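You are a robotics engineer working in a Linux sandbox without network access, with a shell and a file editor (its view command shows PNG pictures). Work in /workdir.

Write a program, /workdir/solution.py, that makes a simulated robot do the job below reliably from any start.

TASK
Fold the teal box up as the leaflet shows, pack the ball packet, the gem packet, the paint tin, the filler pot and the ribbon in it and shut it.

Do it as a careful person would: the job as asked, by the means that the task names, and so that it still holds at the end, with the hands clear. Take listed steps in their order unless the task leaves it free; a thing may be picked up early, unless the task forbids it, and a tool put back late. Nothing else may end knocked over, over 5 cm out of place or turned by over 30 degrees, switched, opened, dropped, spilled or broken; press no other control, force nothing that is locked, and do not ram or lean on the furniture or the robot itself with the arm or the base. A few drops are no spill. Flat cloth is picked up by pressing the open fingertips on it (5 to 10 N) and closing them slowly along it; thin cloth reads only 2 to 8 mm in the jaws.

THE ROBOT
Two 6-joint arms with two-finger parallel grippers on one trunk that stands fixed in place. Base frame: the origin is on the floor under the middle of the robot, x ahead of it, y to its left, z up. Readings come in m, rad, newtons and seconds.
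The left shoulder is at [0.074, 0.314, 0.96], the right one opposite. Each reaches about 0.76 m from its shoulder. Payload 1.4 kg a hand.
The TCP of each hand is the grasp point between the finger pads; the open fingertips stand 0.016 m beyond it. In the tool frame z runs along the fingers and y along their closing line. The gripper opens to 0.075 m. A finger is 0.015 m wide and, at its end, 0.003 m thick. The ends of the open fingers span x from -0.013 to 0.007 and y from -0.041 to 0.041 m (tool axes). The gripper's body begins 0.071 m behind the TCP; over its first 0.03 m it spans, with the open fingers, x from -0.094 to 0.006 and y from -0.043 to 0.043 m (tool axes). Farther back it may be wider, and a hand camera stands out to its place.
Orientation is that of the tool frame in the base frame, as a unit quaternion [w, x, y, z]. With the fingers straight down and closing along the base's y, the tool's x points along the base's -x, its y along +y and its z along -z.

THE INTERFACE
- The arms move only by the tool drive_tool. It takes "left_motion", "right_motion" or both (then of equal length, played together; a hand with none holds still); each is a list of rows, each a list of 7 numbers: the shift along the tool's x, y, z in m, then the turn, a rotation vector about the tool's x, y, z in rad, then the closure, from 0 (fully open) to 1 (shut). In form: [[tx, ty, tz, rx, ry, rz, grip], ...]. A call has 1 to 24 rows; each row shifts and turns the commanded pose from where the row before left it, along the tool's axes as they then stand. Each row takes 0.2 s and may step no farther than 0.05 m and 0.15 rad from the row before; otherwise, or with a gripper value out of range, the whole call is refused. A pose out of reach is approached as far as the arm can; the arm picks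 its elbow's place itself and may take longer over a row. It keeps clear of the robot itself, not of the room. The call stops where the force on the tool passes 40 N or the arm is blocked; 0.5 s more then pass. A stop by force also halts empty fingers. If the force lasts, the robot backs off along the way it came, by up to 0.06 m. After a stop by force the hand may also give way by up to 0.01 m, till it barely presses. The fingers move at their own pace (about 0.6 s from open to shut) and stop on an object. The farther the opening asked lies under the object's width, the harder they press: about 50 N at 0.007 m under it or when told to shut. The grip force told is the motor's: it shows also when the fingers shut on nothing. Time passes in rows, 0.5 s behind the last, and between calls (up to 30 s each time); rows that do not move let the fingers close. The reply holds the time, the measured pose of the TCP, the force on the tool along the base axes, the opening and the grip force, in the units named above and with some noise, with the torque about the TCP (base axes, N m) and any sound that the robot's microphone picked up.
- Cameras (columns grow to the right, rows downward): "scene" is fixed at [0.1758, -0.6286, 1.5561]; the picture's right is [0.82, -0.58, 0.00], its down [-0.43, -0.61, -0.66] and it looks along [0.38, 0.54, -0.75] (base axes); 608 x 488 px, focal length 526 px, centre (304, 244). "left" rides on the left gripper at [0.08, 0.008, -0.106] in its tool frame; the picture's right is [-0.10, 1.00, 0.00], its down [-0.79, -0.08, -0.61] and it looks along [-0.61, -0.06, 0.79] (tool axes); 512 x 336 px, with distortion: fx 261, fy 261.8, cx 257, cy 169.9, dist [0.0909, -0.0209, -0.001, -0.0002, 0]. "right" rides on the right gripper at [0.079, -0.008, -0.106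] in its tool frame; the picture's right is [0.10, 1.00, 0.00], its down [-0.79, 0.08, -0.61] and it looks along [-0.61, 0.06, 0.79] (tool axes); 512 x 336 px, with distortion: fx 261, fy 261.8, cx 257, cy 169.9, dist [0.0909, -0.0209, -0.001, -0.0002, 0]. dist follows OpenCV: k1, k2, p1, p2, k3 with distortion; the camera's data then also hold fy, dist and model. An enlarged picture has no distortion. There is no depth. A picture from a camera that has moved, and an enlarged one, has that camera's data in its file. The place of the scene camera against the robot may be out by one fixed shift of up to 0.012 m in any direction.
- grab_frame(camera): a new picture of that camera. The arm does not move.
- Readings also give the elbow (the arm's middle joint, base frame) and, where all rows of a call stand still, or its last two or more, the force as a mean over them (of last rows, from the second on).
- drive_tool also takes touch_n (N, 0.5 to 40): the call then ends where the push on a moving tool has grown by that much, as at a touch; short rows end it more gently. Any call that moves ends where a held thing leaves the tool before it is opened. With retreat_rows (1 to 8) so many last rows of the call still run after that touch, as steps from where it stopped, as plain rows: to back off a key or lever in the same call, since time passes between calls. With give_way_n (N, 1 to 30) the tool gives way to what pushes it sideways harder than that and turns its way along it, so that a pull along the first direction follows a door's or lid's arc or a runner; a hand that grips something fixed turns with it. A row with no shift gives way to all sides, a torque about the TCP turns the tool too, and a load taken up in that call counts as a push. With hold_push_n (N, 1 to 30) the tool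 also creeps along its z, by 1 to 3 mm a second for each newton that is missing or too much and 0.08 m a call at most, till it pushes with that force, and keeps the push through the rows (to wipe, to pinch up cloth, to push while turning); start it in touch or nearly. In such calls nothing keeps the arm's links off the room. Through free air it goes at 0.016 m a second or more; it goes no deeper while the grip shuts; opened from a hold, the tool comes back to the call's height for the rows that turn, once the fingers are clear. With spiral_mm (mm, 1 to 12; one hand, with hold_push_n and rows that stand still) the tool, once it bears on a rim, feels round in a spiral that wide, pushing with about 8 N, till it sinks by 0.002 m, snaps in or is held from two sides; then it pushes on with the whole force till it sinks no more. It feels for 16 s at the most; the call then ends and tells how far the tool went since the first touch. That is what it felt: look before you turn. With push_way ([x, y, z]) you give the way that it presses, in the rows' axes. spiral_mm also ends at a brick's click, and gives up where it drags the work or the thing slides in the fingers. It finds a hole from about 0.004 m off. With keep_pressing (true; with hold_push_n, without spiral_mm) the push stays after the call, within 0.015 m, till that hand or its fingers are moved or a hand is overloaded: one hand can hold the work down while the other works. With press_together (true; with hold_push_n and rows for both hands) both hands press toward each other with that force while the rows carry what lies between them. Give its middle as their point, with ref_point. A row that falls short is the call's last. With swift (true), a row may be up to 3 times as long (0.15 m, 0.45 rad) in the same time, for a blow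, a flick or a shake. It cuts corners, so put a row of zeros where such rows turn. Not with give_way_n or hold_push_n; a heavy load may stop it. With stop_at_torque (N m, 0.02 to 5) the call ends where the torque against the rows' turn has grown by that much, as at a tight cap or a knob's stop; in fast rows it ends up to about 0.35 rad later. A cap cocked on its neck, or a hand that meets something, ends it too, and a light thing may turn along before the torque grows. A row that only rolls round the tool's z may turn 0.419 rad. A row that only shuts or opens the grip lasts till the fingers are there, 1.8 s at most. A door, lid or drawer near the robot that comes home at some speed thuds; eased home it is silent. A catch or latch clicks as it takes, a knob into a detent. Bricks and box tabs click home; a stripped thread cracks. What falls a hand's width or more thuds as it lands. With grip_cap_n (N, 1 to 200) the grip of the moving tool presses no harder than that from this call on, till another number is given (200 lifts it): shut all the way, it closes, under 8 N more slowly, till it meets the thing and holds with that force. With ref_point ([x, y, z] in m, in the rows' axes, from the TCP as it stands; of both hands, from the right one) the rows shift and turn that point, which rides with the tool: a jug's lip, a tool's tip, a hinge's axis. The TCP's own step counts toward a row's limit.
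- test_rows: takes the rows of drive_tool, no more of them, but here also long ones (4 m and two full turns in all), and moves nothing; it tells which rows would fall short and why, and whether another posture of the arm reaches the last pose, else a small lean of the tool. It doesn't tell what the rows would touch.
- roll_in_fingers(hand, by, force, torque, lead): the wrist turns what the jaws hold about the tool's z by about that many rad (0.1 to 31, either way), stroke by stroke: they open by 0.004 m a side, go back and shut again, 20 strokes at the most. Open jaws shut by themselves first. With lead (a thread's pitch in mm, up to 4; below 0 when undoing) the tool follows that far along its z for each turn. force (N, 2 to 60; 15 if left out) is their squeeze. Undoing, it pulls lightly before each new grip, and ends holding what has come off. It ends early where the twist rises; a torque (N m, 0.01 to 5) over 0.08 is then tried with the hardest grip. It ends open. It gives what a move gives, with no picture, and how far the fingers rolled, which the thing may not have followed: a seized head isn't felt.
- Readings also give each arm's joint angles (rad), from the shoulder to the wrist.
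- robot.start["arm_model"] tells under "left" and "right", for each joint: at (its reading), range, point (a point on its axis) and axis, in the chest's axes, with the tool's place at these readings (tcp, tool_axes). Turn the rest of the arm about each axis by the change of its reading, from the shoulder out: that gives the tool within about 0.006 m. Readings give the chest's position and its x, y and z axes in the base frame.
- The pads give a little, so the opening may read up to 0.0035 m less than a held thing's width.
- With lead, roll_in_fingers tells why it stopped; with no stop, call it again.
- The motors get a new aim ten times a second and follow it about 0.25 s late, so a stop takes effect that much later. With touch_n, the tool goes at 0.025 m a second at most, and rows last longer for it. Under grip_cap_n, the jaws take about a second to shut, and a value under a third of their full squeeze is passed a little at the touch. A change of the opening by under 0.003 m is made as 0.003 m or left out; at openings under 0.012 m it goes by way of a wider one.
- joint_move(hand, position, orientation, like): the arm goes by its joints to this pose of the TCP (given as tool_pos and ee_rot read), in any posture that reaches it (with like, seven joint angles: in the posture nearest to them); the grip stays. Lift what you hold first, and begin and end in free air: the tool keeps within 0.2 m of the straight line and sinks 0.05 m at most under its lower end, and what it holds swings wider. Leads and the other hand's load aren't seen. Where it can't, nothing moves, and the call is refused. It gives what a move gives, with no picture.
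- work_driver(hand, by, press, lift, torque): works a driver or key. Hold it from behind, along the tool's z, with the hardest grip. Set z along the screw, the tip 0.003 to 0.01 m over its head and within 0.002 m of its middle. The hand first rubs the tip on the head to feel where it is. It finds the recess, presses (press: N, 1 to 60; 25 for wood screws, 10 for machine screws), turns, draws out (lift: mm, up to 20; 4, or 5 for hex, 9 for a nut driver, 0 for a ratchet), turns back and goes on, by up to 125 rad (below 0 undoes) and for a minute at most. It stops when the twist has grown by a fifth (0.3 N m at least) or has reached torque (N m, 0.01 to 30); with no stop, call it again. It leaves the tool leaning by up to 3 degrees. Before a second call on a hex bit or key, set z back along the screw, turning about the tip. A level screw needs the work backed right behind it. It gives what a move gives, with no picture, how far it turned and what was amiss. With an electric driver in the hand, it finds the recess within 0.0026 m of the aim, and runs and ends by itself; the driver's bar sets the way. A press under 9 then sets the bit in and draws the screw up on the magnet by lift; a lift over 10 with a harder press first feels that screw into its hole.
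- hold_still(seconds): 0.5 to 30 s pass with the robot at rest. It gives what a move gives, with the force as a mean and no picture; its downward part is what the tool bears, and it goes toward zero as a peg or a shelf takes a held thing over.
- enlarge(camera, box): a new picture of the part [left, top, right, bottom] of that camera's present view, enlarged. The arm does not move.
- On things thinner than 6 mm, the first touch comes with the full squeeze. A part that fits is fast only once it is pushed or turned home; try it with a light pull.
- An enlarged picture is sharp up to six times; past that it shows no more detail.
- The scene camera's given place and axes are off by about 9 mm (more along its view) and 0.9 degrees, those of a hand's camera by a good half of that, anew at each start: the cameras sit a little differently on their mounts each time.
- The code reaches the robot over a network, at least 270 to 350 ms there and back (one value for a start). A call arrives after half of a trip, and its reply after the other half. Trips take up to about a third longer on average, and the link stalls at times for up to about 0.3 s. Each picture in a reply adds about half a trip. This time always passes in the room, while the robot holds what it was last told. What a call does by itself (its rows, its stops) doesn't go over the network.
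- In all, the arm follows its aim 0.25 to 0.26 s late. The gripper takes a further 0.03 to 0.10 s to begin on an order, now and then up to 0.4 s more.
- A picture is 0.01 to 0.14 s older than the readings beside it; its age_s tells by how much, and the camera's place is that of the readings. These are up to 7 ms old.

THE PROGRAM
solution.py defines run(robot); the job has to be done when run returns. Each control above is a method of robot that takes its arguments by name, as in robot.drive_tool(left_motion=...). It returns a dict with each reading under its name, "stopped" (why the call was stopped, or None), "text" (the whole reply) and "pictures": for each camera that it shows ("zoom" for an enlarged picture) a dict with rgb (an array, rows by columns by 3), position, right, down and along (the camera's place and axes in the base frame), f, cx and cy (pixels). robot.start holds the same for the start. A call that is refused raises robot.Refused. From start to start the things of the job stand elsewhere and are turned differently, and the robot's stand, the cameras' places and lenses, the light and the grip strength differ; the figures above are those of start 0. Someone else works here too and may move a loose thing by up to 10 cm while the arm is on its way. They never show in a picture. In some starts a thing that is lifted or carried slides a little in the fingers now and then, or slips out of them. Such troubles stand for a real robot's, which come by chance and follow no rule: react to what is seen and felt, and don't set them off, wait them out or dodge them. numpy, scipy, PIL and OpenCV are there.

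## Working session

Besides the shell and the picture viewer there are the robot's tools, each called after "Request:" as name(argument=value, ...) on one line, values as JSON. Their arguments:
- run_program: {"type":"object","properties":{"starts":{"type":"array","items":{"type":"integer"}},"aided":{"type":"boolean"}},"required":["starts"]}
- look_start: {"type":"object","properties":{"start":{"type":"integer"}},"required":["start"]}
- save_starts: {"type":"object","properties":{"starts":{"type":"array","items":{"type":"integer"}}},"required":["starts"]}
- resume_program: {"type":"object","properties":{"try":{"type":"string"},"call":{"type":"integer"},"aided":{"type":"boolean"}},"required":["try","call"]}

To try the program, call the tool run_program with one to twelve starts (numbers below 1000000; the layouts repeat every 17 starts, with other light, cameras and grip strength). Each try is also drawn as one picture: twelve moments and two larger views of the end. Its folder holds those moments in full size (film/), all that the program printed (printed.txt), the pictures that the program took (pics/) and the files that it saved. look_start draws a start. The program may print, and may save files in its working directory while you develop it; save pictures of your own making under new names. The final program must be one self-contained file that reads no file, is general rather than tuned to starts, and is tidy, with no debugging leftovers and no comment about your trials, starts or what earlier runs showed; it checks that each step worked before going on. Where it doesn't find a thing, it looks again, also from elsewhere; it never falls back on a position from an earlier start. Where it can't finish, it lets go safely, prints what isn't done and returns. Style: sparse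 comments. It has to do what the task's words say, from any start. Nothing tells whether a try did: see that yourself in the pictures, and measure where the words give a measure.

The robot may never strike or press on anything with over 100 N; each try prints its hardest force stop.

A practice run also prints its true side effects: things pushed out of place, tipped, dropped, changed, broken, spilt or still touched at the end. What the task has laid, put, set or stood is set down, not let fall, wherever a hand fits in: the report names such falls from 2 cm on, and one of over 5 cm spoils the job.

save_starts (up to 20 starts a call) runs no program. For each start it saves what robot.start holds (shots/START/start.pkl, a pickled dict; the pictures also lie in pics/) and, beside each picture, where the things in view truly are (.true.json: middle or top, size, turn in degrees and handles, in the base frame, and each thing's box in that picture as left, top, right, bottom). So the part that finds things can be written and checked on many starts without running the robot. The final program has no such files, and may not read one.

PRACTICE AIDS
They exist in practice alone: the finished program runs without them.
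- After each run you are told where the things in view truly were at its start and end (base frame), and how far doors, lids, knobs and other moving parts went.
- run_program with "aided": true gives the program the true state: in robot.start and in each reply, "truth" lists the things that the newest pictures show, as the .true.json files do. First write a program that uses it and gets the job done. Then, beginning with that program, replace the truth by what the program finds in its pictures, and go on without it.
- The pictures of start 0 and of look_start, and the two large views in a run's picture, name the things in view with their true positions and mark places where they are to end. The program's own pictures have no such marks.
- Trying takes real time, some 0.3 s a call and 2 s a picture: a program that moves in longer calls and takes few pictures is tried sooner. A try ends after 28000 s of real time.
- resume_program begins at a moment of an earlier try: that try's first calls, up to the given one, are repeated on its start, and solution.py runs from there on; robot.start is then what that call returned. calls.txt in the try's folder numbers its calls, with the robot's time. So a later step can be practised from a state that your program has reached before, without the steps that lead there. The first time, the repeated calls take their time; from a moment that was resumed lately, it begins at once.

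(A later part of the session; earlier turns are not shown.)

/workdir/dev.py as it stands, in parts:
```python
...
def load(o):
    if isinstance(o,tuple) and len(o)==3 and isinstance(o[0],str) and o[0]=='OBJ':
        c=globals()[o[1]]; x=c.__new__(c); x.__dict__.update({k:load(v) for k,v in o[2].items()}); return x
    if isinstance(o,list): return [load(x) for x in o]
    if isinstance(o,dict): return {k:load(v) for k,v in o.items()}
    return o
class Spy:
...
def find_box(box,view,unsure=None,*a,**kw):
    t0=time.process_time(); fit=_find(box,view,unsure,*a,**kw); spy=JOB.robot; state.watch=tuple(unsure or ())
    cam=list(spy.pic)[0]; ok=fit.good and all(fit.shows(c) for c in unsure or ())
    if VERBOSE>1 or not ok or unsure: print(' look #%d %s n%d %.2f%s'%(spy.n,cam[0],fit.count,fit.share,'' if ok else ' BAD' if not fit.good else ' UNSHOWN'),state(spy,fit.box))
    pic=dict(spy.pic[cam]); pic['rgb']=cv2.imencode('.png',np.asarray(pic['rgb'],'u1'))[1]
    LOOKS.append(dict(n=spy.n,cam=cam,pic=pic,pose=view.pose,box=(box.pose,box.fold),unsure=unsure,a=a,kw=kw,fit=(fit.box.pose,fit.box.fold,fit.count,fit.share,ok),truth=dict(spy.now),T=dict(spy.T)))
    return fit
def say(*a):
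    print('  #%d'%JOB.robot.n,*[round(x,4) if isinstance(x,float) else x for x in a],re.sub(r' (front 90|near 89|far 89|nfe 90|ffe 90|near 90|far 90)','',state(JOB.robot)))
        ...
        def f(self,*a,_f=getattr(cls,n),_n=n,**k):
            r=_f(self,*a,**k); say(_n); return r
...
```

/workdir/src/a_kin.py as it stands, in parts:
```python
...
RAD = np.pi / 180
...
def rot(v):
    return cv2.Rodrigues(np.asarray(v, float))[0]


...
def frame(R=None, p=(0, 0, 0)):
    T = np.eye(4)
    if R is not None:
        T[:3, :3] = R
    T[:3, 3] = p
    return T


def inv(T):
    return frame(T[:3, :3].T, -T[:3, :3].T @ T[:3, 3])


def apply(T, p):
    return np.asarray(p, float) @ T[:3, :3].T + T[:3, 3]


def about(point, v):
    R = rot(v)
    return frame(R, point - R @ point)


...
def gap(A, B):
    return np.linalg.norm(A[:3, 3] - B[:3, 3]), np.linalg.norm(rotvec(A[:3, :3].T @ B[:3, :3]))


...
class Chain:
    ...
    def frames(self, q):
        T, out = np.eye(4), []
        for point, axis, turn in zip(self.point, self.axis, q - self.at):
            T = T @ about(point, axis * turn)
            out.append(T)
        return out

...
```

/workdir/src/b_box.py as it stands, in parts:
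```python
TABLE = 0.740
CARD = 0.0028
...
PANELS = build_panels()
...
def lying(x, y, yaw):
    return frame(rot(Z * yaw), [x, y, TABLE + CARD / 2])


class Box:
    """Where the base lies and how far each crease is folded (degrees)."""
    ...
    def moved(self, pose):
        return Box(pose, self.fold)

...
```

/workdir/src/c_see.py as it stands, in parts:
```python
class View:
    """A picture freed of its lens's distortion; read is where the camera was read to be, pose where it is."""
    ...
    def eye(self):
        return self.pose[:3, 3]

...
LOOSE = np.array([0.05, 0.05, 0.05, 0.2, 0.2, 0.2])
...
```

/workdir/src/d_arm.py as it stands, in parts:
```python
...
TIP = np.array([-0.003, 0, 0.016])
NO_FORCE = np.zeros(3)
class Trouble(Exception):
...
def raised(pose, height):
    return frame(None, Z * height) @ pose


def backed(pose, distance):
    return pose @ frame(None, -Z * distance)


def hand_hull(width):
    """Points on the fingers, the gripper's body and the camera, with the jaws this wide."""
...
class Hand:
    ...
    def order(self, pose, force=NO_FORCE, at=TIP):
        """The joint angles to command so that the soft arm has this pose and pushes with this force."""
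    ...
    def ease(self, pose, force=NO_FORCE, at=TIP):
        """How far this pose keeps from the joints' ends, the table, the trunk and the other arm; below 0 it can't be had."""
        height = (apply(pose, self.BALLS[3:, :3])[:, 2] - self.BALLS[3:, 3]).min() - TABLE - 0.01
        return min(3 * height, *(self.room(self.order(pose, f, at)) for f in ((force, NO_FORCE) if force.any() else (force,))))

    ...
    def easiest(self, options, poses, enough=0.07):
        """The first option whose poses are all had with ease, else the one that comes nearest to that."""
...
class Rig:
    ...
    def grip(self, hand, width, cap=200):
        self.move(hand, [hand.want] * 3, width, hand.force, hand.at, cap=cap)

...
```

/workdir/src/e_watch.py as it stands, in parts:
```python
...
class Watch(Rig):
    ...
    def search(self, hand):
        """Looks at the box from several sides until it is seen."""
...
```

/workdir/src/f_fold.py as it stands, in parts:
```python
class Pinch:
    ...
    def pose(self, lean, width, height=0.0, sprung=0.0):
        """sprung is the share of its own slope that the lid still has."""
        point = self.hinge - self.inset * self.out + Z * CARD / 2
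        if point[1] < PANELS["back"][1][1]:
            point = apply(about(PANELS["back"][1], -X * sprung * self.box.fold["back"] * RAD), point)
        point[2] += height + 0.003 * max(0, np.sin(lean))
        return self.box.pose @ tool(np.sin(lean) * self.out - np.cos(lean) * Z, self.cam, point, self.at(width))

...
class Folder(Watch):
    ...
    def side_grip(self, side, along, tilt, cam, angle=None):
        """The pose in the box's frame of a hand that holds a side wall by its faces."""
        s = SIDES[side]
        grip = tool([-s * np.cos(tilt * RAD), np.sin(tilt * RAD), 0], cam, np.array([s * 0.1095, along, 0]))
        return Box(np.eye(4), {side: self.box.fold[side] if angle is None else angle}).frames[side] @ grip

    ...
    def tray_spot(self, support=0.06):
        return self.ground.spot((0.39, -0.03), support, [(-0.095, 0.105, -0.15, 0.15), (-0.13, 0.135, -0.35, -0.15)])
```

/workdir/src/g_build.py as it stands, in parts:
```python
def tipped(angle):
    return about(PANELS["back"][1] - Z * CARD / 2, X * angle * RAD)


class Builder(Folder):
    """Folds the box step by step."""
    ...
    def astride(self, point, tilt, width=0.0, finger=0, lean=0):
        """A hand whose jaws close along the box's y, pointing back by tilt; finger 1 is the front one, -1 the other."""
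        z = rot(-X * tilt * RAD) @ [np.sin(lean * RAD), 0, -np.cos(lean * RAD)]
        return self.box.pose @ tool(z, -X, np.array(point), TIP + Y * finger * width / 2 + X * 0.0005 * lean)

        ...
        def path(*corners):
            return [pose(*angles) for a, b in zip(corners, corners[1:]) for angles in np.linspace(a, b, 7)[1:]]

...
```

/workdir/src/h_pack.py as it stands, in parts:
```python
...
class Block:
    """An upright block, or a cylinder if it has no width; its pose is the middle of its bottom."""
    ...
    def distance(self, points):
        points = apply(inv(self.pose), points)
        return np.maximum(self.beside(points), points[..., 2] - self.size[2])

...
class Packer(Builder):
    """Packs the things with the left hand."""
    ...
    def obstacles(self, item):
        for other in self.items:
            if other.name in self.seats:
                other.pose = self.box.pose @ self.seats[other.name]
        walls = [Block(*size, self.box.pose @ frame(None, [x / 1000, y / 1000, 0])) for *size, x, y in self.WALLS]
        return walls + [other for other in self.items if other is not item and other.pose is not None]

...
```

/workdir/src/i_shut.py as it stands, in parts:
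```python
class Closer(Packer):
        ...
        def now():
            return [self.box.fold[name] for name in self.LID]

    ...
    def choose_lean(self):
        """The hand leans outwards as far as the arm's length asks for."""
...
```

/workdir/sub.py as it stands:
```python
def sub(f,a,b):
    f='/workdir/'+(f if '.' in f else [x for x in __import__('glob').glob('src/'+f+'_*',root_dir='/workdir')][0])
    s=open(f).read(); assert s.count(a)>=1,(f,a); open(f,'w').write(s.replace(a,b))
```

```bash
cd /workdir && cat /tmp/e3.py | head -30; cat > /tmp/e7.py <<'E'
import sys,pickle,itertools,numpy as np
sys.path.insert(0,'/workdir')
src=''.join(open(f).read() for f in sorted(__import__('glob').glob('/workdir/src/*.py')))+open('/workdir/dev.py').read()
exec(src)
for run in ('096_start156','092_start154','092_start152','096_start150','096_start155'):
    n,k,d=pickle.load(open('/workdir/runs/%s/state7.pkl'%run,'rb')); J=load(d); J.left,J.right=J.hands; h=J.right
    spot=J.tray_spot(); print(run,np.round(spot,3),np.round(J.box.spot,3),'edge',J.ground.edge, 'shoulder',h.chain.point[0])
    for dx,yaw in ((0,0),(.015,0),(0,-8),(0,8)):
      J.box=J.box.moved(lying(spot[0]+dx,spot[1],yaw*RAD))
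      for along,tilt in itertools.product((-0.03,0,),(-25,-35,-12)):
        if (dx or yaw) and (along,tilt)!=(-0.03,-25): continue
        g=J.side_grip('near',along,tilt,-Y,89)
        print('  ',dx,yaw,along,tilt,' '.join('%5.2f'%h.ease(J.box.pose@tipped(a)@g) for a in (0,30,50,60,68,76,82,88)),'entry %.2f'%h.ease(backed(J.box.pose@g,.05)))
    J.box=J.box.moved(lying(*spot)); g=J.side_grip('near',-0.03,-25,-Y,89); q=h.order(J.box.pose@tipped(88)@g,NO_FORCE,TIP); print('  q',np.round(q,2).tolist(),np.round(h.chain.range,2).tolist())
E
python3 /tmp/e7.py
```

```text
exec(open('/tmp/e.py').read().split("if __"+"name__")[0])
class D3(Dry):
    def look(s,h):
        if 'lid' in s.unsure and s.rivals: s.box=s.box.folded(s.state)
        elif 'lid' in s.unsure: s.state={'back':40,'lid':8,'flap':63}; s.box=s.box.folded(s.state)
        s.unsure={}; s.rivals=[]; return True
    def press(s): Job.press(s); s.state={'back':88,'lid':92,'flap':89}
    def bring(s,*a,**k): pass
for x,y in ((.39,-.03),(.43,-.03),(.44,-.07),(.39,-.12),(.40,-.19),(.40,-.24),(.44,-.2)):
  for st in ({'back':50,'lid':53,'flap':29},{'back':50,'lid':53,'flap':62}):
    j=D3(r); j.log={}; j.state=st; j.box=Box(lying(x,y,0),Builder.TRAY|{'near back ear':88,'far back ear':88,'near wing':89,'far wing':89}|st); j.tag='park'; j.park(j.left); j.park(j.right); j.tag='shut'
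    try: j.shut()
    except Trouble as t: print('TROUBLE',t)
    print(x,y,st['flap'],'; '.join('%s/%s %.2f %s'%(k[1],k[2],v[0],v[1]) for k,v in j.log.items() if v[0]<.008))
096_start156 [ 0.4 -0.2  0. ] [ 0.4 -0.2  0.1] edge 0.20250000000000004 shoulder [ 0.1 -0.3  0.9]
   0 0 -0.03 -25  0.17  0.17  0.18  0.18  0.07 -0.15 -0.32 -0.49 entry 0.17
   0 0 -0.03 -35  0.14  0.17  0.19  0.18  0.18  0.06 -0.09 -0.25 entry 0.17
   0 0 -0.03 -12  0.17  0.18  0.18  0.01 -0.23 -0.47 -0.64 -0.81 entry 0.17
   0 0 0 -25  0.17  0.18  0.20  0.19  0.13 -0.11 -0.30 -0.48 entry 0.17
   0 0 0 -35  0.14  0.18  0.20  0.20  0.20  0.10 -0.07 -0.25 entry 0.17
   0 0 0 -12  0.17  0.19  0.19  0.09 -0.17 -0.44 -0.63 -0.81 entry 0.17
   0.015 0 -0.03 -25  0.19  0.22  0.23  0.23  0.09 -0.12 -0.29 -0.45 entry 0.22
   0 -8 -0.03 -25  0.19  0.17  0.14  0.13  0.12  0.05 -0.14 -0.35 entry 0.21
   0 8 -0.03 -25  0.14  0.17  0.22  0.06 -0.12 -0.31 -0.45 -0.59 entry 0.13
  q [-0.55, 0.63, 2.14, 1.21, 0.68, -2.55] [[-2.58, 3.02], [-1.54, 2.06], [0.49, 3.05], [-1.54, 1.54], [0.03, 3.11], [-2.06, 2.06]]
092_start154 [ 0.4 -0.2  0. ] [ 0.4 -0.2  0.1] edge 0.21250000000000005 shoulder [ 0.1 -0.3  0.9]
   0 0 -0.03 -25  0.19  0.23  0.23  0.23  0.21  0.06 -0.12 -0.30 entry 0.22
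   0 0 -0.03 -35  0.14  0.23  0.23  0.23  0.23  0.22  0.11 -0.05 entry 0.23
   0 0 -0.03 -12  0.22  0.23  0.23  0.18 -0.01 -0.27 -0.48 -0.68 entry 0.22
   0 0 0 -25  0.19  0.23  0.24  0.24  0.23  0.10 -0.09 -0.30 entry 0.22
   0 0 0 -35  0.14  0.23  0.24  0.24  0.24  0.23  0.13 -0.05 entry 0.17
   0 0 0 -12  0.22  0.23  0.23  0.23  0.06 -0.23 -0.46 -0.68 entry 0.22
   0.015 0 -0.03 -25  0.19  0.27  0.27  0.27  0.21  0.08 -0.09 -0.27 entry 0.27
   0 -8 -0.03 -25  0.19  0.21  0.19  0.18  0.17  0.15  0.10 -0.09 entry 0.26
   0 8 -0.03 -25  0.19  0.23  0.26  0.22  0.05 -0.14 -0.29 -0.45 entry 0.19
  q [-0.42, 0.62, 2.14, 1.13, 0.61, -2.36] [[-2.58, 3.02], [-1.54, 2.06], [0.49, 3.05], [-1.54, 1.54], [0.03, 3.11], [-2.06, 2.06]]
092_start152 [ 0.4 -0.   0. ] [ 0.4 -0.  -0. ] edge 0.28750000000000014 shoulder [ 0.1 -0.3  0.9]
   0 0 -0.03 -25  0.19  0.25  0.26  0.26  0.21  0.15  0.10  0.04 entry 0.23
   0 0 -0.03 -35  0.14  0.24  0.26  0.26  0.26  0.22  0.17  0.12 entry 0.02
   0 0 -0.03 -12  0.24  0.25  0.25  0.18  0.11  0.05 -0.00 -0.06 entry 0.24
   0 0 0 -25  0.19  0.25  0.27  0.27  0.27  0.23  0.18  0.13 entry 0.15
   0 0 0 -35  0.11  0.24  0.27  0.27  0.27  0.27  0.26  0.21 entry -0.16
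   0 0 0 -12  0.23  0.25  0.26  0.25  0.20  0.13  0.09  0.03 entry 0.23
   0.015 0 -0.03 -25  0.19  0.29  0.30  0.27  0.21  0.15  0.10  0.04 entry 0.24
   0 -8 -0.03 -25  0.19  0.23  0.21  0.20  0.20  0.15  0.10  0.04 entry 0.17
   0 8 -0.03 -25  0.19  0.25  0.29  0.27  0.21  0.15  0.10  0.04 entry 0.19
  q [-0.01, 0.35, 2.49, 0.26, 0.46, -1.58] [[-2.58, 3.02], [-1.54, 2.06], [0.49, 3.05], [-1.54, 1.54], [0.03, 3.11], [-2.06, 2.06]]
096_start150 [ 0.4 -0.1  0. ] [ 0.4 -0.1  0. ] edge 0.19750000000000004 shoulder [ 0.1 -0.3  0.9]
   0 0 -0.03 -25  0.17  0.18  0.18  0.18  0.18  0.15  0.10 -0.00 entry 0.17
   0 0 -0.03 -35  0.14  0.18  0.18  0.18  0.18  0.18  0.17  0.12 entry 0.17
   0 0 -0.03 -12  0.17  0.18  0.18  0.17  0.11  0.05 -0.19 -0.47 entry 0.18
   0 0 0 -25  0.17  0.18  0.19  0.19  0.18  0.18  0.17  0.00 entry 0.17
   0 0 0 -35  0.14  0.18  0.20  0.20  0.19  0.19  0.18  0.17 entry 0.11
   0 0 0 -12  0.17  0.18  0.18  0.18  0.17  0.13 -0.16 -0.46 entry 0.17
   0.015 0 -0.03 -25  0.19  0.22  0.22  0.22  0.21  0.15  0.10  0.03 entry 0.22
   0 -8 -0.03 -25  0.18  0.16  0.14  0.13  0.12  0.11  0.10  0.04 entry 0.19
   0 8 -0.03 -25  0.14  0.18  0.22  0.24  0.21  0.14 -0.03 -0.22 entry 0.14
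  q [-0.27, 0.45, 2.39, 0.79, 0.55, -2.06] [[-2.58, 3.02], [-1.54, 2.06], [0.49, 3.05], [-1.54, 1.54], [0.03, 3.11], [-2.06, 2.06]]
096_start155 [ 0.4 -0.1  0. ] [ 0.4 -0.1 -0. ] edge 0.28250000000000014 shoulder [ 0.1 -0.3  0.9]
   0 0 -0.03 -25  0.19  0.26  0.27  0.27  0.21  0.15  0.10  0.04 entry 0.24
   0 0 -0.03 -35  0.14  0.26  0.27  0.27  0.27  0.22  0.17  0.12 entry 0.12
   0 0 -0.03 -12  0.25  0.26  0.25  0.18  0.11  0.05 -0.00 -0.15 entry 0.25
   0 0 0 -25  0.19  0.26  0.28  0.28  0.28  0.23  0.18  0.13 entry 0.24
   0 0 0 -35  0.14  0.26  0.28  0.28  0.28  0.28  0.26  0.21 entry -0.02
   0 0 0 -12  0.25  0.26  0.27  0.25  0.20  0.13  0.09 -0.14 entry 0.25
   0.015 0 -0.03 -25  0.19  0.30  0.31  0.27  0.21  0.15  0.10  0.04 entry 0.29
   0 -8 -0.03 -25  0.19  0.24  0.23  0.22  0.21  0.15  0.10  0.04 entry 0.24
   0 8 -0.03 -25  0.19  0.26  0.30  0.27  0.21  0.15  0.10 -0.02 entry 0.21
  q [-0.09, 0.4, 2.42, 0.44, 0.48, -1.76] [[-2.58, 3.02], [-1.54, 2.06], [0.49, 3.05], [-1.54, 1.54], [0.03, 3.11], [-2.06, 2.06]]
```

```bash
cd /workdir && cat > /tmp/e7.py <<'E'
import sys,pickle,itertools,numpy as np
sys.path.insert(0,'/workdir')
src=''.join(open(f).read() for f in sorted(__import__('glob').glob('/workdir/src/*.py')))+open('/workdir/dev.py').read()
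exec(src)
for run in ('096_start156','092_start154','092_start152','096_start150'):
    n,k,d=pickle.load(open('/workdir/runs/%s/state7.pkl'%run,'rb')); J=load(d); J.left,J.right=J.hands; h=J.right
    spot=J.tray_spot(); print(run,np.round(spot,3).tolist(),np.round(J.box.spot,3).tolist(),'edge',J.ground.edge)
    for yaw,along,tilt in ((0,-.03,-25),(0,.015,-35),(0,.03,-40),(-8,-.03,-25),(-12,-.03,-25),(-16,-.03,-25),(-20,-.03,-25),(-8,.015,-35),(-12,.015,-35),(-12,0,-31),(-16,0,-31)):
        J.box=J.box.moved(lying(spot[0],spot[1],yaw*RAD))
        g=J.side_grip('near',along,tilt,-Y,89)
        print('  ',yaw,along,tilt,' '.join('%5.2f'%h.ease(J.box.pose@tipped(a)@g) for a in (0,30,50,60,68,76,80,84,88)),'entry %.2f'%h.ease(backed(J.box.pose@g,.05)))
E
python3 /tmp/e7.py; sed -n 1,28p src/d_arm.py
```

```text
096_start156 [0.37, -0.175, 0.0] [0.353, -0.182, 0.085] edge 0.20250000000000004
   0 -0.03 -25  0.17  0.17  0.18  0.18  0.07 -0.15 -0.26 -0.37 -0.49 entry 0.17
   0 0.015 -35  0.14  0.18  0.22  0.22  0.22  0.12 -0.00 -0.12 -0.24 entry 0.17
   0 0.03 -40  0.10  0.18  0.24  0.25  0.25  0.23  0.11 -0.01 -0.13 entry 0.12
   -8 -0.03 -25  0.19  0.17  0.14  0.13  0.12  0.05 -0.08 -0.21 -0.35 entry 0.21
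   -12 -0.03 -25  0.19  0.16  0.12  0.11  0.09  0.08  0.04 -0.11 -0.26 entry 0.22
   -16 -0.03 -25  0.19  0.15  0.11  0.08  0.07  0.05  0.04  0.02 -0.15 entry 0.23
   -20 -0.03 -25  0.19  0.15  0.09  0.07  0.04  0.02  0.01 -0.01 -0.05 entry 0.25
   -8 0.015 -35  0.14  0.20  0.20  0.19  0.17  0.15  0.14  0.08 -0.07 entry 0.15
   -12 0.015 -35  0.14  0.20  0.19  0.18  0.16  0.13  0.12  0.10  0.04 entry 0.09
   -12 0 -31  0.16  0.19  0.16  0.14  0.12  0.10  0.09  0.08 -0.07 entry 0.22
   -16 0 -31  0.16  0.19  0.15  0.13  0.10  0.08  0.06  0.05  0.04 entry 0.18
092_start154 [0.39, -0.155, 0.0] [0.373, -0.166, 0.106] edge 0.21250000000000005
   0 -0.03 -25  0.19  0.23  0.23  0.23  0.21  0.06 -0.06 -0.18 -0.30 entry 0.22
   0 0.015 -35  0.14  0.23  0.26  0.26  0.25  0.25  0.20  0.08 -0.05 entry 0.12
   0 0.03 -40  0.10  0.23  0.28  0.28  0.28  0.27  0.27  0.19  0.07 entry -0.04
   -8 -0.03 -25  0.19  0.21  0.19  0.18  0.17  0.15  0.11  0.05 -0.09 entry 0.26
   -12 -0.03 -25  0.19  0.21  0.17  0.15  0.14  0.13  0.11  0.08  0.04 entry 0.27
   -16 -0.03 -25  0.19  0.20  0.15  0.13  0.11  0.10  0.09  0.07  0.04 entry 0.25
   -20 -0.03 -25  0.19  0.20  0.14  0.11  0.09  0.07  0.06  0.03 -0.00 entry 0.21
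   -8 0.015 -35  0.14  0.25  0.24  0.22  0.21  0.19  0.18  0.17  0.16 entry -0.01
   -12 0.015 -35  0.14  0.25  0.23  0.21  0.19  0.17  0.15  0.14  0.13 entry -0.07
   -12 0 -31  0.16  0.23  0.20  0.18  0.16  0.14  0.13  0.12  0.12 entry 0.08
   -16 0 -31  0.16  0.24  0.19  0.17  0.14  0.12  0.10  0.09  0.09 entry 0.03
092_start152 [0.39, -0.04, 0.0] [0.39, -0.041, -0.011] edge 0.28750000000000014
   0 -0.03 -25  0.19  0.25  0.26  0.26  0.21  0.15  0.11  0.08  0.04 entry 0.23
   0 0.015 -35  0.03  0.25  0.28  0.29  0.29  0.28  0.28  0.27  0.25 entry -0.38
   0 0.03 -40 -0.35  0.24  0.29  0.31  0.31  0.31  0.30  0.29  0.29 entry -0.43
   -8 -0.03 -25  0.19  0.23  0.21  0.20  0.20  0.15  0.11  0.08  0.04 entry 0.17
   -12 -0.03 -25  0.19  0.22  0.19  0.18  0.17  0.15  0.11  0.08  0.04 entry 0.12
   -16 -0.03 -25  0.19  0.22  0.18  0.16  0.14  0.12  0.11  0.08  0.04 entry 0.07
   -20 -0.03 -25  0.19  0.21  0.16  0.14  0.11  0.09  0.07  0.04  0.01 entry 0.01
   -8 0.015 -35 -0.19  0.25  0.26  0.25  0.24  0.23  0.22  0.20  0.19 entry -0.40
   -12 0.015 -35 -0.33  0.26  0.25  0.24  0.22  0.20  0.19  0.18  0.16 entry -0.41
   -12 0 -31  0.01  0.24  0.23  0.21  0.20  0.17  0.16  0.15  0.14 entry -0.36
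   -16 0 -31 -0.07  0.25  0.22  0.20  0.17  0.15  0.13  0.12  0.11 entry -0.37
096_start150 [0.37, -0.105, 0.0] [0.37, -0.105, 0.003] edge 0.19750000000000004
   0 -0.03 -25  0.17  0.18  0.18  0.18  0.18  0.15  0.11  0.08 -0.00 entry 0.17
   0 0.015 -35  0.14  0.18  0.21  0.22  0.21  0.20  0.20  0.19  0.18 entry 0.05
   0 0.03 -40  0.09  0.18  0.23  0.24  0.24  0.23  0.23  0.22  0.21 entry -0.14
   -8 -0.03 -25  0.18  0.16  0.14  0.13  0.12  0.11  0.10  0.08  0.04 entry 0.19
   -12 -0.03 -25  0.19  0.15  0.12  0.10  0.09  0.07  0.07  0.06  0.03 entry 0.20
   -16 -0.03 -25  0.19  0.15  0.10  0.08  0.06  0.05  0.04  0.02 -0.01 entry 0.22
   -20 -0.03 -25  0.19  0.14  0.08  0.06  0.04  0.02  0.01 -0.01 -0.05 entry 0.20
   -8 0.015 -35  0.14  0.19  0.19  0.19  0.17  0.15  0.14  0.13  0.11 entry -0.08
   -12 0.015 -35  0.09  0.19  0.19  0.17  0.15  0.13  0.12  0.10  0.08 entry -0.15
   -12 0 -31  0.16  0.18  0.16  0.14  0.12  0.10  0.08  0.07  0.06 entry 0.03
   -16 0 -31  0.16  0.18  0.15  0.12  0.10  0.07  0.06  0.04  0.03 entry -0.02


OPENING = 0.075
TIP = np.array([-0.003, 0, 0.016])
NO_FORCE = np.zeros(3)


class Trouble(Exception):
    pass


def tool(z, cam, point, at=TIP):
    """The pose with the fingers along z, the camera towards cam and the tool's point at on this point."""
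    R = aim(z, cam)
    return frame(R, point - R @ at)


def raised(pose, height):
    return frame(None, Z * height) @ pose


def backed(pose, distance):
    return pose @ frame(None, -Z * distance)


def hand_hull(width):
    """Points on the fingers, the gripper's body and the camera, with the jaws this wide."""
    fingers = [(x, side * (500 * width + y), 16 - d) for d in range(0, 72, 7) for x in np.linspace(-13 - 0.93 * d, 7, 5)
```

```bash
cd /workdir; grep -H -E "has slipped|have missed|in the way|caught the card" runs/*/out.txt runs/*/printed.txt | sed 's/runs.//;s/\/[a-z]*.txt:Trouble with the//' | uniq -c; ls -d runs/0[7-9]*/ | wc -l; grep -l "== 9" runs/*/out.txt | wc -l; grep -n "cap" src/d_arm.py
```

```text
      1 070_start4 paint tin: the fingers have missed
      1 074_start20 ribbon: the fingers have missed
      1 074_start22 ribbon: the fingers have missed
      1 074_start26 gem packet: something is in the way
      1 074_start26 filler pot: the fingers have missed
      1 075_start34 ball packet: the fingers have missed
      1 077_start41 gem packet: the fingers have missed
      1 079_start17 gem packet: the fingers have missed
      1 079_start45 paint tin: the fingers have missed
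      1 079_start53 ball packet: the fingers have missed
      1 080_start17 paint tin: it has slipped
      1 084_start73 paint tin: it has slipped
      1 084_start77 paint tin: it has slipped
      1 086_start111 gem packet: something is in the way
      1 088_start121 filler pot: it has slipped
      1 095_start159 ribbon: something is in the way
      2 096_start162 gem packet: something is in the way
      2 097_start168 filler pot: it has slipped
181
107
52:        self.width, self.at, self.cap = OPENING, TIP, 200
194:    def play(self, hand, steps, cap=200):
207:            reply = self.note(self.robot.drive_tool(**{hand.name + "_motion": rows[:24]}, grip_cap_n=min(cap, hand.cap)))
241:    def move(self, hand, poses, width=None, force=NO_FORCE, at=TIP, speed=0.15, turn=0.7, settle=0, cap=200):
253:        self.play(hand, steps, cap)
259:            self.play(hand, [(hand.order(goal, force, at) + hand.trim, hand.width)], cap)
261:    def grip(self, hand, width, cap=200):
262:        self.move(hand, [hand.want] * 3, width, hand.force, hand.at, cap=cap)
```

```bash
cd /workdir && cat > /tmp/sl.py <<'E'
import pickle,re,sys,numpy as np
for run in ('080_start17','084_start73','084_start77','088_start121'):
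    L=open('runs/%s/out.txt'%run).read().split('\n'); i=[k for k,l in enumerate(L) if 'has slipped' in l][0]
    print('##',run); print('\n'.join(l[:130] for l in L[i-3:i+4]))
    n=max(int(m[1]) for l in L[i-6:i] for m in [re.search(r'#(\d+) close',l)] if m) if any('close' in l for l in L[i-6:i]) else max(int(m[1]) for l in L[i-6:i] for m in [re.search(r'#(\d+)',l)] if m)
    for c in pickle.load(open('runs/%s/calls.pkl'%run,'rb')):
        if n<c[0]<n+16 and 'left_tool_pos' in c[3] and c[1]!='grab_frame':
            r=c[3]; T={t['name']:t for t in r.get('truth',[])}
            print(c[0],c[1][:5],c[2].get('grip_cap_n'),np.round(r['left_tool_pos'],3).tolist(),r['left_gripper_width'],r['left_gripper_force'],r.get('stopped'))
E
python3 /tmp/sl.py
```

```text
## 080_start17
  #625 paint tin 0.98 z8 [-2. -8.]
  #629 close paint tin 0.8966 [-2. -2.] T(0.424 -0.015 0) top 81 inner 98 flap 62 near 91 fbe 87
  ! #633 stopped in row 5 (left hand): the held thing left the tool
Trouble with the paint tin: it has slipped
  #639 paint tin 0.98 z8 [-0. -9.]
  #641 paint tin 0.98 z8 [-1. -8.]
  #645 close paint tin 0.8977 [-2.  0.] T(0.424 -0.015 0) top 81 inner 98 flap 62 near 91 fbe 87
630 drive 200 [0.578, 0.162, 0.777] 0.067 0.0 None
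631 drive 9 [0.579, 0.162, 0.777] 0.0443 10.0 None
632 hold_ None [0.579, 0.162, 0.777] 0.0443 9.9 None
633 drive 9 [0.577, 0.163, 0.836] 0.023 0.1 stopped in row 5 (left hand): the held thing left the tool; the commanded pose is now the measured one
634 drive 9 [0.578, 0.164, 0.845] 0.0 6.4 None
635 drive 9 [0.578, 0.163, 0.847] 0.0079 0.0 None
636 drive 200 [0.578, 0.163, 0.847] 0.0079 0.0 None
637 joint None [0.578, 0.163, 0.846] 0.0079 0.1 None
638 drive 200 [0.548, 0.172, 0.873] 0.0749 0.1 None
640 drive 200 [0.549, 0.171, 0.854] 0.0749 0.0 None
642 drive 200 [0.559, 0.169, 0.813] 0.0666 0.0 None
643 drive 200 [0.563, 0.169, 0.812] 0.0666 0.1 None
644 drive 200 [0.564, 0.169, 0.812] 0.0666 0.1 None
## 084_start73
  #616 paint tin 1.00 z8 [19. -6.]
  #620 close paint tin 0.8 [ 1. -5.] T(0.373 -0.041 0) top 81 inner 98 flap 68
  ! #626 stopped in row 17 (left hand): the held thing left the tool
Trouble with the paint tin: it has slipped
  planned paint tin [-30.  41.]
  #635 no paint tin (span 0.04)
  #637 paint tin 0.66 seat [-25.  53.] true in box (-24 52 12) yaw -54 tilt 0
621 drive 200 [0.359, 0.157, 0.767] 0.0669 0.1 None
622 drive 200 [0.36, 0.155, 0.767] 0.0669 0.3 None
623 drive 9 [0.362, 0.153, 0.767] 0.0445 6.1 None
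624 hold_ None [0.362, 0.153, 0.767] 0.0445 6.2 None
625 drive 9 [0.361, 0.154, 0.836] 0.0445 6.2 None
626 drive 9 [0.349, 0.012, 0.838] 0.0255 0.0 stopped in row 17 (left hand): the held thing left the tool; the commanded pose is now the measured one
627 drive 9 [0.35, 0.011, 0.837] 0.0048 0.0 None
629 joint None [0.35, 0.011, 0.837] 0.0 24.6 None
630 drive 9 [0.347, 0.009, 0.837] 0.0 24.6 None
631 drive 9 [0.348, 0.009, 0.837] 0.0081 0.0 None
632 drive 200 [0.347, 0.009, 0.837] 0.0081 0.0 None
633 drive 200 [0.345, 0.006, 0.873] 0.0748 0.0 None
## 084_start77
  #779 paint tin 0.98 z8 [ 1. -8.]
  #782 close paint tin 0.8052 [-3. -2.] T(0.386 -0.024 -1) flap 66 nw 92 fbe 87 fw 91
  ! #788 stopped in row 9 (left hand): the held thing left the tool
Trouble with the paint tin: it has slipped
  planned paint tin [-38.  37.]
  #797 paint tin 0.76 seat [17. 23.] true in box (50 122 9) yaw 85 tilt 0
  #799 no paint tin (span 0.03)
783 drive 200 [0.512, 0.232, 0.772] 0.0669 0.1 None
784 drive 200 [0.514, 0.23, 0.772] 0.0669 0.0 None
785 drive 9 [0.516, 0.23, 0.773] 0.0441 10.8 None
786 hold_ None [0.516, 0.23, 0.773] 0.0441 11.0 None
787 drive 9 [0.514, 0.23, 0.84] 0.0441 10.9 None
788 drive 9 [0.425, 0.076, 0.842] 0.0153 0.1 stopped in row 9 (left hand): the held thing left the tool; the commanded pose is now the measured one
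789 drive 9 [0.349, 0.005, 0.842] 0.0 17.7 None
791 joint None [0.349, 0.005, 0.842] 0.0 18.2 None
792 drive 9 [0.348, 0.005, 0.842] 0.0 17.6 None
793 drive 9 [0.348, 0.006, 0.842] 0.0081 0.1 None
794 drive 200 [0.348, 0.006, 0.842] 0.0081 0.0 None
795 drive 200 [0.346, 0.006, 0.875] 0.075 0.1 None
## 088_start121
  #659 filler pot 0.95 z8 [-11.   5.]
  #662 close filler pot 0.9493 [-2.  0.] T(0.401 -0.061 -1) inner 91 flap 68 nw 91 fw 92
  ! #667 stopped in row 5 (left hand): the held thing left the tool
Trouble with the filler pot: it has slipped
  planned filler pot [145. 263.]
  #673 filler pot 1.00 z8 [0. 4.]
  #675 filler pot 0.95 z8 [-11.   3.]
663 drive 200 [0.541, 0.192, 0.778] 0.0701 0.0 None
664 drive 200 [0.545, 0.191, 0.78] 0.0701 0.0 None
665 drive 9 [0.544, 0.19, 0.78] 0.0468 10.1 None
666 hold_ None [0.544, 0.19, 0.78] 0.0468 9.8 None
667 drive 9 [0.544, 0.189, 0.85] 0.0167 0.1 stopped in row 5 (left hand): the held thing left the tool; the commanded pose is now the measured one
668 drive 9 [0.546, 0.19, 0.851] 0.0 22.7 None
669 drive 9 [0.546, 0.19, 0.852] 0.0081 0.1 None
670 drive 200 [0.546, 0.19, 0.852] 0.0081 0.0 None
671 joint None [0.546, 0.19, 0.853] 0.0081 0.1 None
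672 drive 200 [0.569, 0.185, 0.876] 0.075 0.0 None
674 drive 200 [0.525, 0.199, 0.857] 0.075 0.1 None
676 drive 200 [0.529, 0.192, 0.817] 0.0698 0.1 None
677 drive 200 [0.527, 0.192, 0.814] 0.0698 0.1 None
```

```bash
cd /workdir && python3 - <<'E'
from sub import sub
sub('h','''    """A thing to pack; slot is its x, y and turn in the box, rim the edge of its top that has another colour."""

    def __init__(self, name, size, colour, slot, rim=0.0):
        super().__init__(*size)
        self.name, self.dimensions, self.colour, self.rim = name, size, colour, rim
''','''    """A thing to pack; slot is its x, y and turn in the box, rim the edge of its top that has another colour."""

    def __init__(self, name, size, colour, slot, squeeze=9, rim=0.0):
        super().__init__(*size)
        self.name, self.dimensions, self.colour, self.squeeze, self.rim = name, size, colour, squeeze, rim
''')
sub('h','''(-30, 41, 0), 0.0035),''','''(-30, 41, 0), 28, 0.0035),''')
sub('h','''(-27, -51, 0)),''','''(-27, -51, 0), 24),''')
sub('h','''    def spot_item(self, item, view, near, span):
        """Takes an item's place from a view, be it in the box, on the board or on the table."""
        found = []
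''','''    def sightings(self, item, view, near, span):
        """Where a view shows the item, be it in the box, on the board or on the table."""
        found = []
''')
sub('h','''                if best is item and score > (0.64 if boxed else 0.86 if span > 0.05 and item.colour == "white" else 0.7):
                    found.append((score, pose, boxed))
        if not found:
            return False
        item.score, item.pose, boxed = max(found, key=lambda match: match[0])
        self.seats.pop(item.name, None)
        if boxed:
            self.seats[item.name] = inv(self.box.pose) @ item.pose
        return True

    def overview(self, wanted):
        """Looks over the table and into the box until these items are seen."""
        hand, wanted = self.left, list(wanted)
''','''                # the leaflet, or a half-hidden thing of the same colour, may pass for a white item
                taken = any(other.distance(pose[:3, 3]) < 0.005 for other in self.others(item) if other.colour == item.colour)
                doubtful = taken or item.colour == "white" and span > 0.05 and not boxed
                if best is item and score > (0.86 if doubtful else 0.64 if boxed else 0.7):
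                    found.append((score, pose, boxed))
        return found

    def adopt(self, item, sightings):
        item.score, item.pose, boxed = max(sightings, key=lambda sighting: sighting[0])
        self.seats.pop(item.name, None)
        if boxed:
            self.seats[item.name] = inv(self.box.pose) @ item.pose

    def spot_item(self, item, view, near, span):
        found = self.sightings(item, view, near, span)
        if found:
            self.adopt(item, found)
        return bool(found)

    def overview(self, wanted):
        """Looks over the table and into the box until two views agree on each of these items."""
        hand, seen = self.left, {item: [] for item in wanted}
''')
sub('h','''            for item in list(wanted):
                near, span = ((0.48, 0.15), 0.28) if item.pose is None else (item.pose[:2, 3], 0.28 if turn else 0.15)
                if self.spot_item(item, view, near, span):
                    wanted.remove(item)
            if not wanted:
                return
        raise Trouble(f"the {wanted[0].name} isn't to be seen")
''','''            for item, earlier in list(seen.items()):
                found = self.sightings(item, view, (0.48, 0.15), 0.28)
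                if item.pose is not None:
                    found += self.sightings(item, view, item.pose[:2, 3], 0.28 if turn else 0.15)
                agreed = [new for new in found if any(gap(new[1], old[1])[0] < 0.025 for old in earlier)]
                earlier += found
                say('over', item.name, [(round(float(f[0]), 2), (f[1][:2, 3] * 1e3).round().tolist()) for f in found], len(agreed))
                if agreed:
                    self.adopt(item, agreed)
                    del seen[item]
            if not seen:
                return
        for item, found in seen.items():
            if not found:
                raise Trouble(f"the {item.name} isn't to be seen")
            self.adopt(item, found)
''')
sub('h','''    def obstacles(self, item):
        for other in self.items:
            if other.name in self.seats:
                other.pose = self.box.pose @ self.seats[other.name]
        walls = [Block(*size, self.box.pose @ frame(None, [x / 1000, y / 1000, 0])) for *size, x, y in self.WALLS]
        return walls + [other for other in self.items if other is not item and other.pose is not None]

    def clearance(self, item, points):
        near = [block for block in self.obstacles(item) if block.distance(points.reshape(-1, 3)[::17]).min() < 0.06]
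''','''    def others(self, item):
        for other in self.items:
            if other.name in self.seats:
                other.pose = self.box.pose @ self.seats[other.name]
        return [other for other in self.items if other is not item and other.pose is not None]

    def clearance(self, item, points):
        walls = [Block(*size, self.box.pose @ frame(None, [x / 1000, y / 1000, 0])) for *size, x, y in self.WALLS]
        near = [block for block in walls + self.others(item) if block.distance(points.reshape(-1, 3)[::17]).min() < 0.06]
''')
sub('h','''self.obstacles(item)[len(self.WALLS):]''','''self.others(item)''')
sub('h','''                raise Trouble("the fingers have caught the card too")
''','''                raise Trouble("the fingers have caught the card too")
            hand.cap = item.squeeze
            self.grip(hand, 0)
            say('squeeze', item.name, hand.squeeze, hand.opening)
''')
# back wall
sub('g','''def tipped(angle):
    return about(PANELS["back"][1] - Z * CARD / 2, X * angle * RAD)
''','''def tipped(angle, turn):
    return frame(rot(-Z * turn * RAD)) @ about(PANELS["back"][1] - Z * CARD / 2, X * angle * RAD)
''')
sub('g','''        """Tips the tray over its back edge, so that the table folds the back wall."""''','''        """Tips the tray over its back edge, turned as far as the wrist asks for, so that the table folds the back wall."""''')
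sub('g','''            most = self.right.easiest(range(88, 66, -4), lambda angle: [self.box.pose @ tipped(angle) @ self.held[0]], 0.02)
            tilts = [tipped(angle) for angle in np.linspace(0, most, 13)]
''','''            ways = itertools.product(range(88, 66, -4), (0, 6, 11, 14, 17))
            most, turn = self.right.easiest(ways, lambda way: [self.box.pose @ tipped(*way) @ self.held[0]], 0.015)
            tilts = [tipped(0, 0)] + [tipped(angle, turn) for angle in np.linspace(0, most, 13)]
            say('tip', most, turn)
''')
E
grep -n "tipped\|obstacles" src/*.py dev.py; grep -n -A6 "^def frame" src/a_kin.py; sed -n 241,263p src/d_arm.py
```

```text
src/g_build.py:3:def tipped(angle, turn):
src/g_build.py:111:            self.take_side(self.HOLD, self.box.pose @ tipped(10), lying(*self.tray_spot()))
src/g_build.py:112:            self.carry(tipped(10))
src/g_build.py:292:            most, turn = self.right.easiest(ways, lambda way: [self.box.pose @ tipped(*way) @ self.held[0]], 0.015)
src/g_build.py:293:            tilts = [tipped(0, 0)] + [tipped(angle, turn) for angle in np.linspace(0, most, 13)]
28:def frame(R=None, p=(0, 0, 0)):
29-    T = np.eye(4)
30-    if R is not None:
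31-        T[:3, :3] = R
32-    T[:3, 3] = p
33-    return T
34-
    def move(self, hand, poses, width=None, force=NO_FORCE, at=TIP, speed=0.15, turn=0.7, settle=0, cap=200):
        """Goes straight from pose to pose; settle is how often the arm's lag is then made up for."""
        poses = poses if isinstance(poses, list) else [poses]
        widths = width if isinstance(width, list) else [hand.width if width is None else width] * len(poses)
        steps = []
        for pose, hand.width in zip(poses, widths):
            shift, angle = gap(hand.want, pose)
            count = int(max(5 * shift / speed, 5 * angle / turn, np.linalg.norm(force - hand.force) / 4)) + 1
            for s in np.arange(1, count + 1) / count:
                q = hand.order(hand.lifted(blend(hand.want, pose, s), 0), (1 - s) * hand.force + s * force, at)
                steps.append((q + hand.trim, hand.width))
            hand.want, hand.force, hand.at = pose, force, at
        self.play(hand, steps, cap)
        goal = hand.lifted(hand.want, 0)
        for _ in range(settle):
            if np.linalg.norm(apply(hand.pose, at) - apply(goal, at)) < 0.001:
                break
            hand.trim = np.clip(hand.trim + 0.8 * (hand.joints(goal) - hand.joints(hand.pose)), -0.03, 0.03)
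            self.play(hand, [(hand.order(goal, force, at) + hand.trim, hand.width)], cap)

    def grip(self, hand, width, cap=200):
        self.move(hand, [hand.want] * 3, width, hand.force, hand.at, cap=cap)
```

```bash
cd /workdir && python3 - <<'E'
from sub import sub
sub('g','def tipped(angle, turn):','def tipped(angle, turn=0):')
sub('g','[tipped(0, 0)]','[tipped(0)]')
sub('i','''        for _ in range(5):
            back, lid, flap = now()
            bent = lid > self.BENT
            if back + 0.75 * lid > (45 if bent else 15) and 48 < flap < 76:
                return
''','''        for least in (45, 30, 25, 25, 25):
            back, lid, flap = now()
            bent = lid > self.BENT
            if back + 0.75 * lid > (least if bent else 15) and 48 < flap < 76:
                return
''')
sub('i','''            tilt = np.interp(back + lid, (60, 100), (55, 35))
''','''            tilt = np.interp(back + lid, (30, 60, 100), (61, 55, 35))
''')
sub('i','''            behind = pose(back, lid, 0.015, lean) @ frame(None, -0.02 * Y)
            return backed(behind, 0.09), behind
''','''            behind = pose(back, lid, 0.015, lean) @ frame(None, -0.02 * Y)
            behind = raised(behind, max(0, TABLE + 0.016 - apply(behind, TIP)[2]))
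            return backed(behind, max(0.09, 0.195 * np.cos((back + lid) * RAD) + 0.015)), behind
''')
E
cat > /tmp/e8.py <<'E'
import sys,pickle,itertools,numpy as np
sys.path.insert(0,'/workdir')
src=''.join(open(f).read() for f in sorted(__import__('glob').glob('/workdir/src/*.py')))+open('/workdir/dev.py').read()
exec(src)
for run in ('096_start156','092_start154','092_start152','096_start150','096_start148'):
    n,k,d=pickle.load(open('/workdir/runs/%s/state10.pkl'%run,'rb')); J=load(d); J.left,J.right=J.hands; h=J.right
    spot=J.tray_spot(.082); J.box=J.box.moved(lying(*spot)); J.choose_lean(); print(run,np.round(spot,3).tolist(),J.lean)
    for back,lid in ((13,18),(13,31),(20,40),(25,55)):
        def pose(back, lid, lever, lean, width=0.0):
            panel = Box(np.eye(4), {"back": back, "lid": lid}).frames["lid"]
            tilt = np.interp(back + lid, (30, 60, 100), (61, 55, 35))
            return J.astride(apply(panel, [0, -0.1397 - lever, -0.004]), -tilt, width, -1, lean)
        def way_in(lean):
            behind = pose(back, lid, 0.015, lean) @ frame(None, -0.02 * Y)
            behind = raised(behind, max(0, TABLE + 0.016 - apply(behind, TIP)[2]))
            return backed(behind, max(0.09, 0.195 * np.cos((back + lid) * RAD) + 0.015)), behind
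        lean=h.easiest((J.lean,22,30),way_in); a,b=way_in(lean); B=inv(J.box.pose)
        edge=apply(Box(np.eye(4), {"back": back, "lid": lid}).frames["lid"],[0,-.3024,0])
        print('  ',back,lid,'lean',lean,'ease %.2f %.2f'%(h.ease(a),h.ease(b)),'tip',apply(B@a,TIP)*1e3,apply(B@b,TIP)*1e3,'edge',edge*1e3,'hull low %.0f'%((apply(b,hand_hull(0))[:,2].min()-TABLE)*1e3),'edge in tool',apply(inv(B@b),edge)*1e3)
E
python3 /tmp/e8.py
```

```text
096_start156 [0.37, -0.175, 0.0] 0
   13 18 lean 30 ease -0.05 0.02 tip [ -78.1 -307.3   91.6] [  13.  -169.6   14.6] edge [   0.  -277.8   95.8] hull low 11 edge in tool [ -58.8   18.  -106.6]
   13 31 lean 22 ease -0.01 0.04 tip [ -48.  -288.3   90.5] [  10.2 -165.9   14.6] edge [   0.  -255.4  125. ] hull low 11 edge in tool [ -43.8   46.7 -112.2]
   20 40 lean 22 ease 0.07 0.06 tip [ -31.9 -247.7   75. ] [  10.2 -162.3   15.2] edge [   0.  -217.8  159.1] hull low 12 edge in tool [ -41.5   86.  -106.5]
   25 55 lean 0 ease 0.08 0.14 tip [  -0.  -219.    86.1] [  -0.  -155.4   22.4] edge [   0.  -163.   182.7] hull low 22 edge in tool [  -3.   108.  -102.7]
092_start154 [0.39, -0.155, 0.0] 0
   13 18 lean 30 ease -0.04 0.02 tip [ -78.1 -307.3   91.6] [  13.  -169.6   14.6] edge [   0.  -277.8   95.8] hull low 11 edge in tool [ -58.8   18.  -106.6]
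   13 31 lean 22 ease 0.07 0.04 tip [ -48.  -288.3   90.5] [  10.2 -165.9   14.6] edge [   0.  -255.4  125. ] hull low 11 edge in tool [ -43.8   46.7 -112.2]
   20 40 lean 22 ease 0.12 0.06 tip [ -31.9 -247.7   75. ] [  10.2 -162.3   15.2] edge [   0.  -217.8  159.1] hull low 12 edge in tool [ -41.5   86.  -106.5]
   25 55 lean 0 ease 0.10 0.14 tip [  -0.  -219.    86.1] [  -0.  -155.4   22.4] edge [   0.  -163.   182.7] hull low 22 edge in tool [  -3.   108.  -102.7]
092_start152 [0.39, -0.04, 0.0] 0
   13 18 lean 22 ease 0.05 0.02 tip [ -58. -314.   97.] [  10.2 -166.6   14.6] edge [   0.  -277.8   95.8] hull low 12 edge in tool [ -44.7   16.6 -114.5]
   13 31 lean 0 ease 0.09 0.04 tip [  -0.  -294.4   96.4] [  -0.  -162.4   14.6] edge [   0.  -255.4  125. ] hull low 13 edge in tool [  -3.    44.8 -121.1]
   20 40 lean 0 ease 0.25 0.06 tip [  -0.  -251.1   79.1] [  -0.  -158.9   14.6] edge [   0.  -217.8  159.1] hull low 14 edge in tool [  -3.    84.6 -115.1]
   25 55 lean 0 ease 0.33 0.14 tip [  -0.  -219.    86.1] [  -0.  -155.4   22.4] edge [   0.  -163.   182.7] hull low 22 edge in tool [  -3.   108.  -102.7]
096_start150 [0.37, -0.105, 0.0] 0
   13 18 lean 22 ease -0.02 0.02 tip [ -58. -314.   97.] [  10.2 -166.6   14.6] edge [   0.  -277.8   95.8] hull low 12 edge in tool [ -44.7   16.6 -114.5]
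   13 31 lean 22 ease 0.01 0.04 tip [ -48.  -288.3   90.5] [  10.2 -165.9   14.6] edge [   0.  -255.4  125. ] hull low 11 edge in tool [ -43.8   46.7 -112.2]
   20 40 lean 0 ease 0.12 0.06 tip [  -0.  -251.1   79.1] [  -0.  -158.9   14.6] edge [   0.  -217.8  159.1] hull low 14 edge in tool [  -3.    84.6 -115.1]
   25 55 lean 0 ease 0.29 0.14 tip [  -0.  -219.    86.1] [  -0.  -155.4   22.4] edge [   0.  -163.   182.7] hull low 22 edge in tool [  -3.   108.  -102.7]
096_start148 [0.415, -0.03, 0.0] 20
   13 18 lean 20 ease 0.19 0.02 tip [ -52.9 -315.4   98.1] [   9.4 -166.    14.6] edge [   0.  -277.8   95.8] hull low 12 edge in tool [ -41.1   16.3 -116.1]
   13 31 lean 20 ease 0.22 0.04 tip [ -43.7 -289.4   91.5] [   9.4 -165.4   14.6] edge [   0.  -255.4  125. ] hull low 12 edge in tool [ -40.2   46.4 -113.8]
   20 40 lean 20 ease 0.24 0.06 tip [ -29.1 -248.3   75.4] [   9.4 -161.7   14.8] edge [   0.  -217.8  159.1] hull low 12 edge in tool [ -38.2   86.  -108.2]
   25 55 lean 20 ease 0.29 0.14 tip [ -21.4 -217.6   84.6] [   9.4 -157.8   24.8] edge [   0.  -163.   182.7] hull low 22 edge in tool [-33.6 108.  -95.5]
```

```bash
cd /workdir && cat > /tmp/e9.py <<'E'
import sys,pickle,itertools,json,numpy as np
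sys.path.insert(0,'/workdir')
src=''.join(open(f).read() for f in sorted(__import__('glob').glob('/workdir/src/*.py')))
exec(src)
np.set_printoptions(suppress=True,precision=3)
J=Packer.__new__(Packer); J.seats={}
class R: pass
Builder.__init__=lambda s,r:None; Packer.__init__(J,None)
J.box=Box(lying(.398,-.028,-1*RAD),Builder.TRAY|{'top':88,'inner':91,'near back ear':87,'far back ear':87,'near wing':92,'far wing':91,'flap':67,'back':3})
def view(n):
    f='/workdir/runs/097_start163/pics/%03d_left'%n; p=json.load(open(f+'.json')); p['rgb']=cv2.imread(f+'.png')[...,::-1]; v=View(p)
    fit=find_box(J.box,v,None,LOOSE,reaches=(40,30,20,12,8,5,3,2,2))
    if fit.good and fit.count>60: v.pose=J.box.pose@inv(fit.box.pose)@v.pose
    return v,fit.good and fit.count>60
ball,gem,tin=J.items[:3]
v,ok=view(761); print(J.spot_item(ball,v,(.436,0),.06),J.spot_item(gem,v,(.356,-.03),.06),ball.pose[:2,3])
for n in (705,765,769,771,775,782,788,799,801,803,805):
    v,ok=view(n); print(n,ok,[(round(float(s),2),p[:2,3].round(3).tolist(),bool(b)) for a in (((.48,.15),.28),((.55,-.02),.15)) for s,p,b in J.sightings(tin,v,*a)])
E
time python3 /tmp/e9.py
```

```text
True True [ 0.438 -0.002]
705 True [(0.93, [0.434, 0.225], False), (0.89, [0.578, -0.112], False), (0.89, [0.578, -0.112], False)]
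765 True [(0.89, [0.578, -0.112], False), (0.89, [0.578, -0.112], False)]
769 True [(0.89, [0.578, -0.113], False), (0.89, [0.578, -0.112], False)]
771 True [(0.93, [0.608, 0.205], False), (0.9, [0.432, -0.006], True), (0.87, [0.711, 0.037], False), (0.9, [0.433, -0.006], True), (0.87, [0.711, 0.037], False)]
775 True [(0.89, [0.578, -0.112], False), (0.89, [0.578, -0.112], False)]
782 True [(0.93, [0.608, 0.205], False), (0.9, [0.432, -0.006], True), (0.9, [0.433, -0.006], True)]
788 True [(0.93, [0.608, 0.205], False), (0.9, [0.432, -0.006], True), (0.9, [0.433, -0.006], True)]
799 True []
801 True [(0.93, [0.608, 0.205], False), (0.89, [0.434, -0.006], True), (0.89, [0.434, -0.006], True)]
803 False [(0.99, [0.616, 0.193], False)]
805 False [(0.98, [0.621, 0.191], False)]
real	0m34.524s
user	0m37.576s
sys	0m0.214s
```

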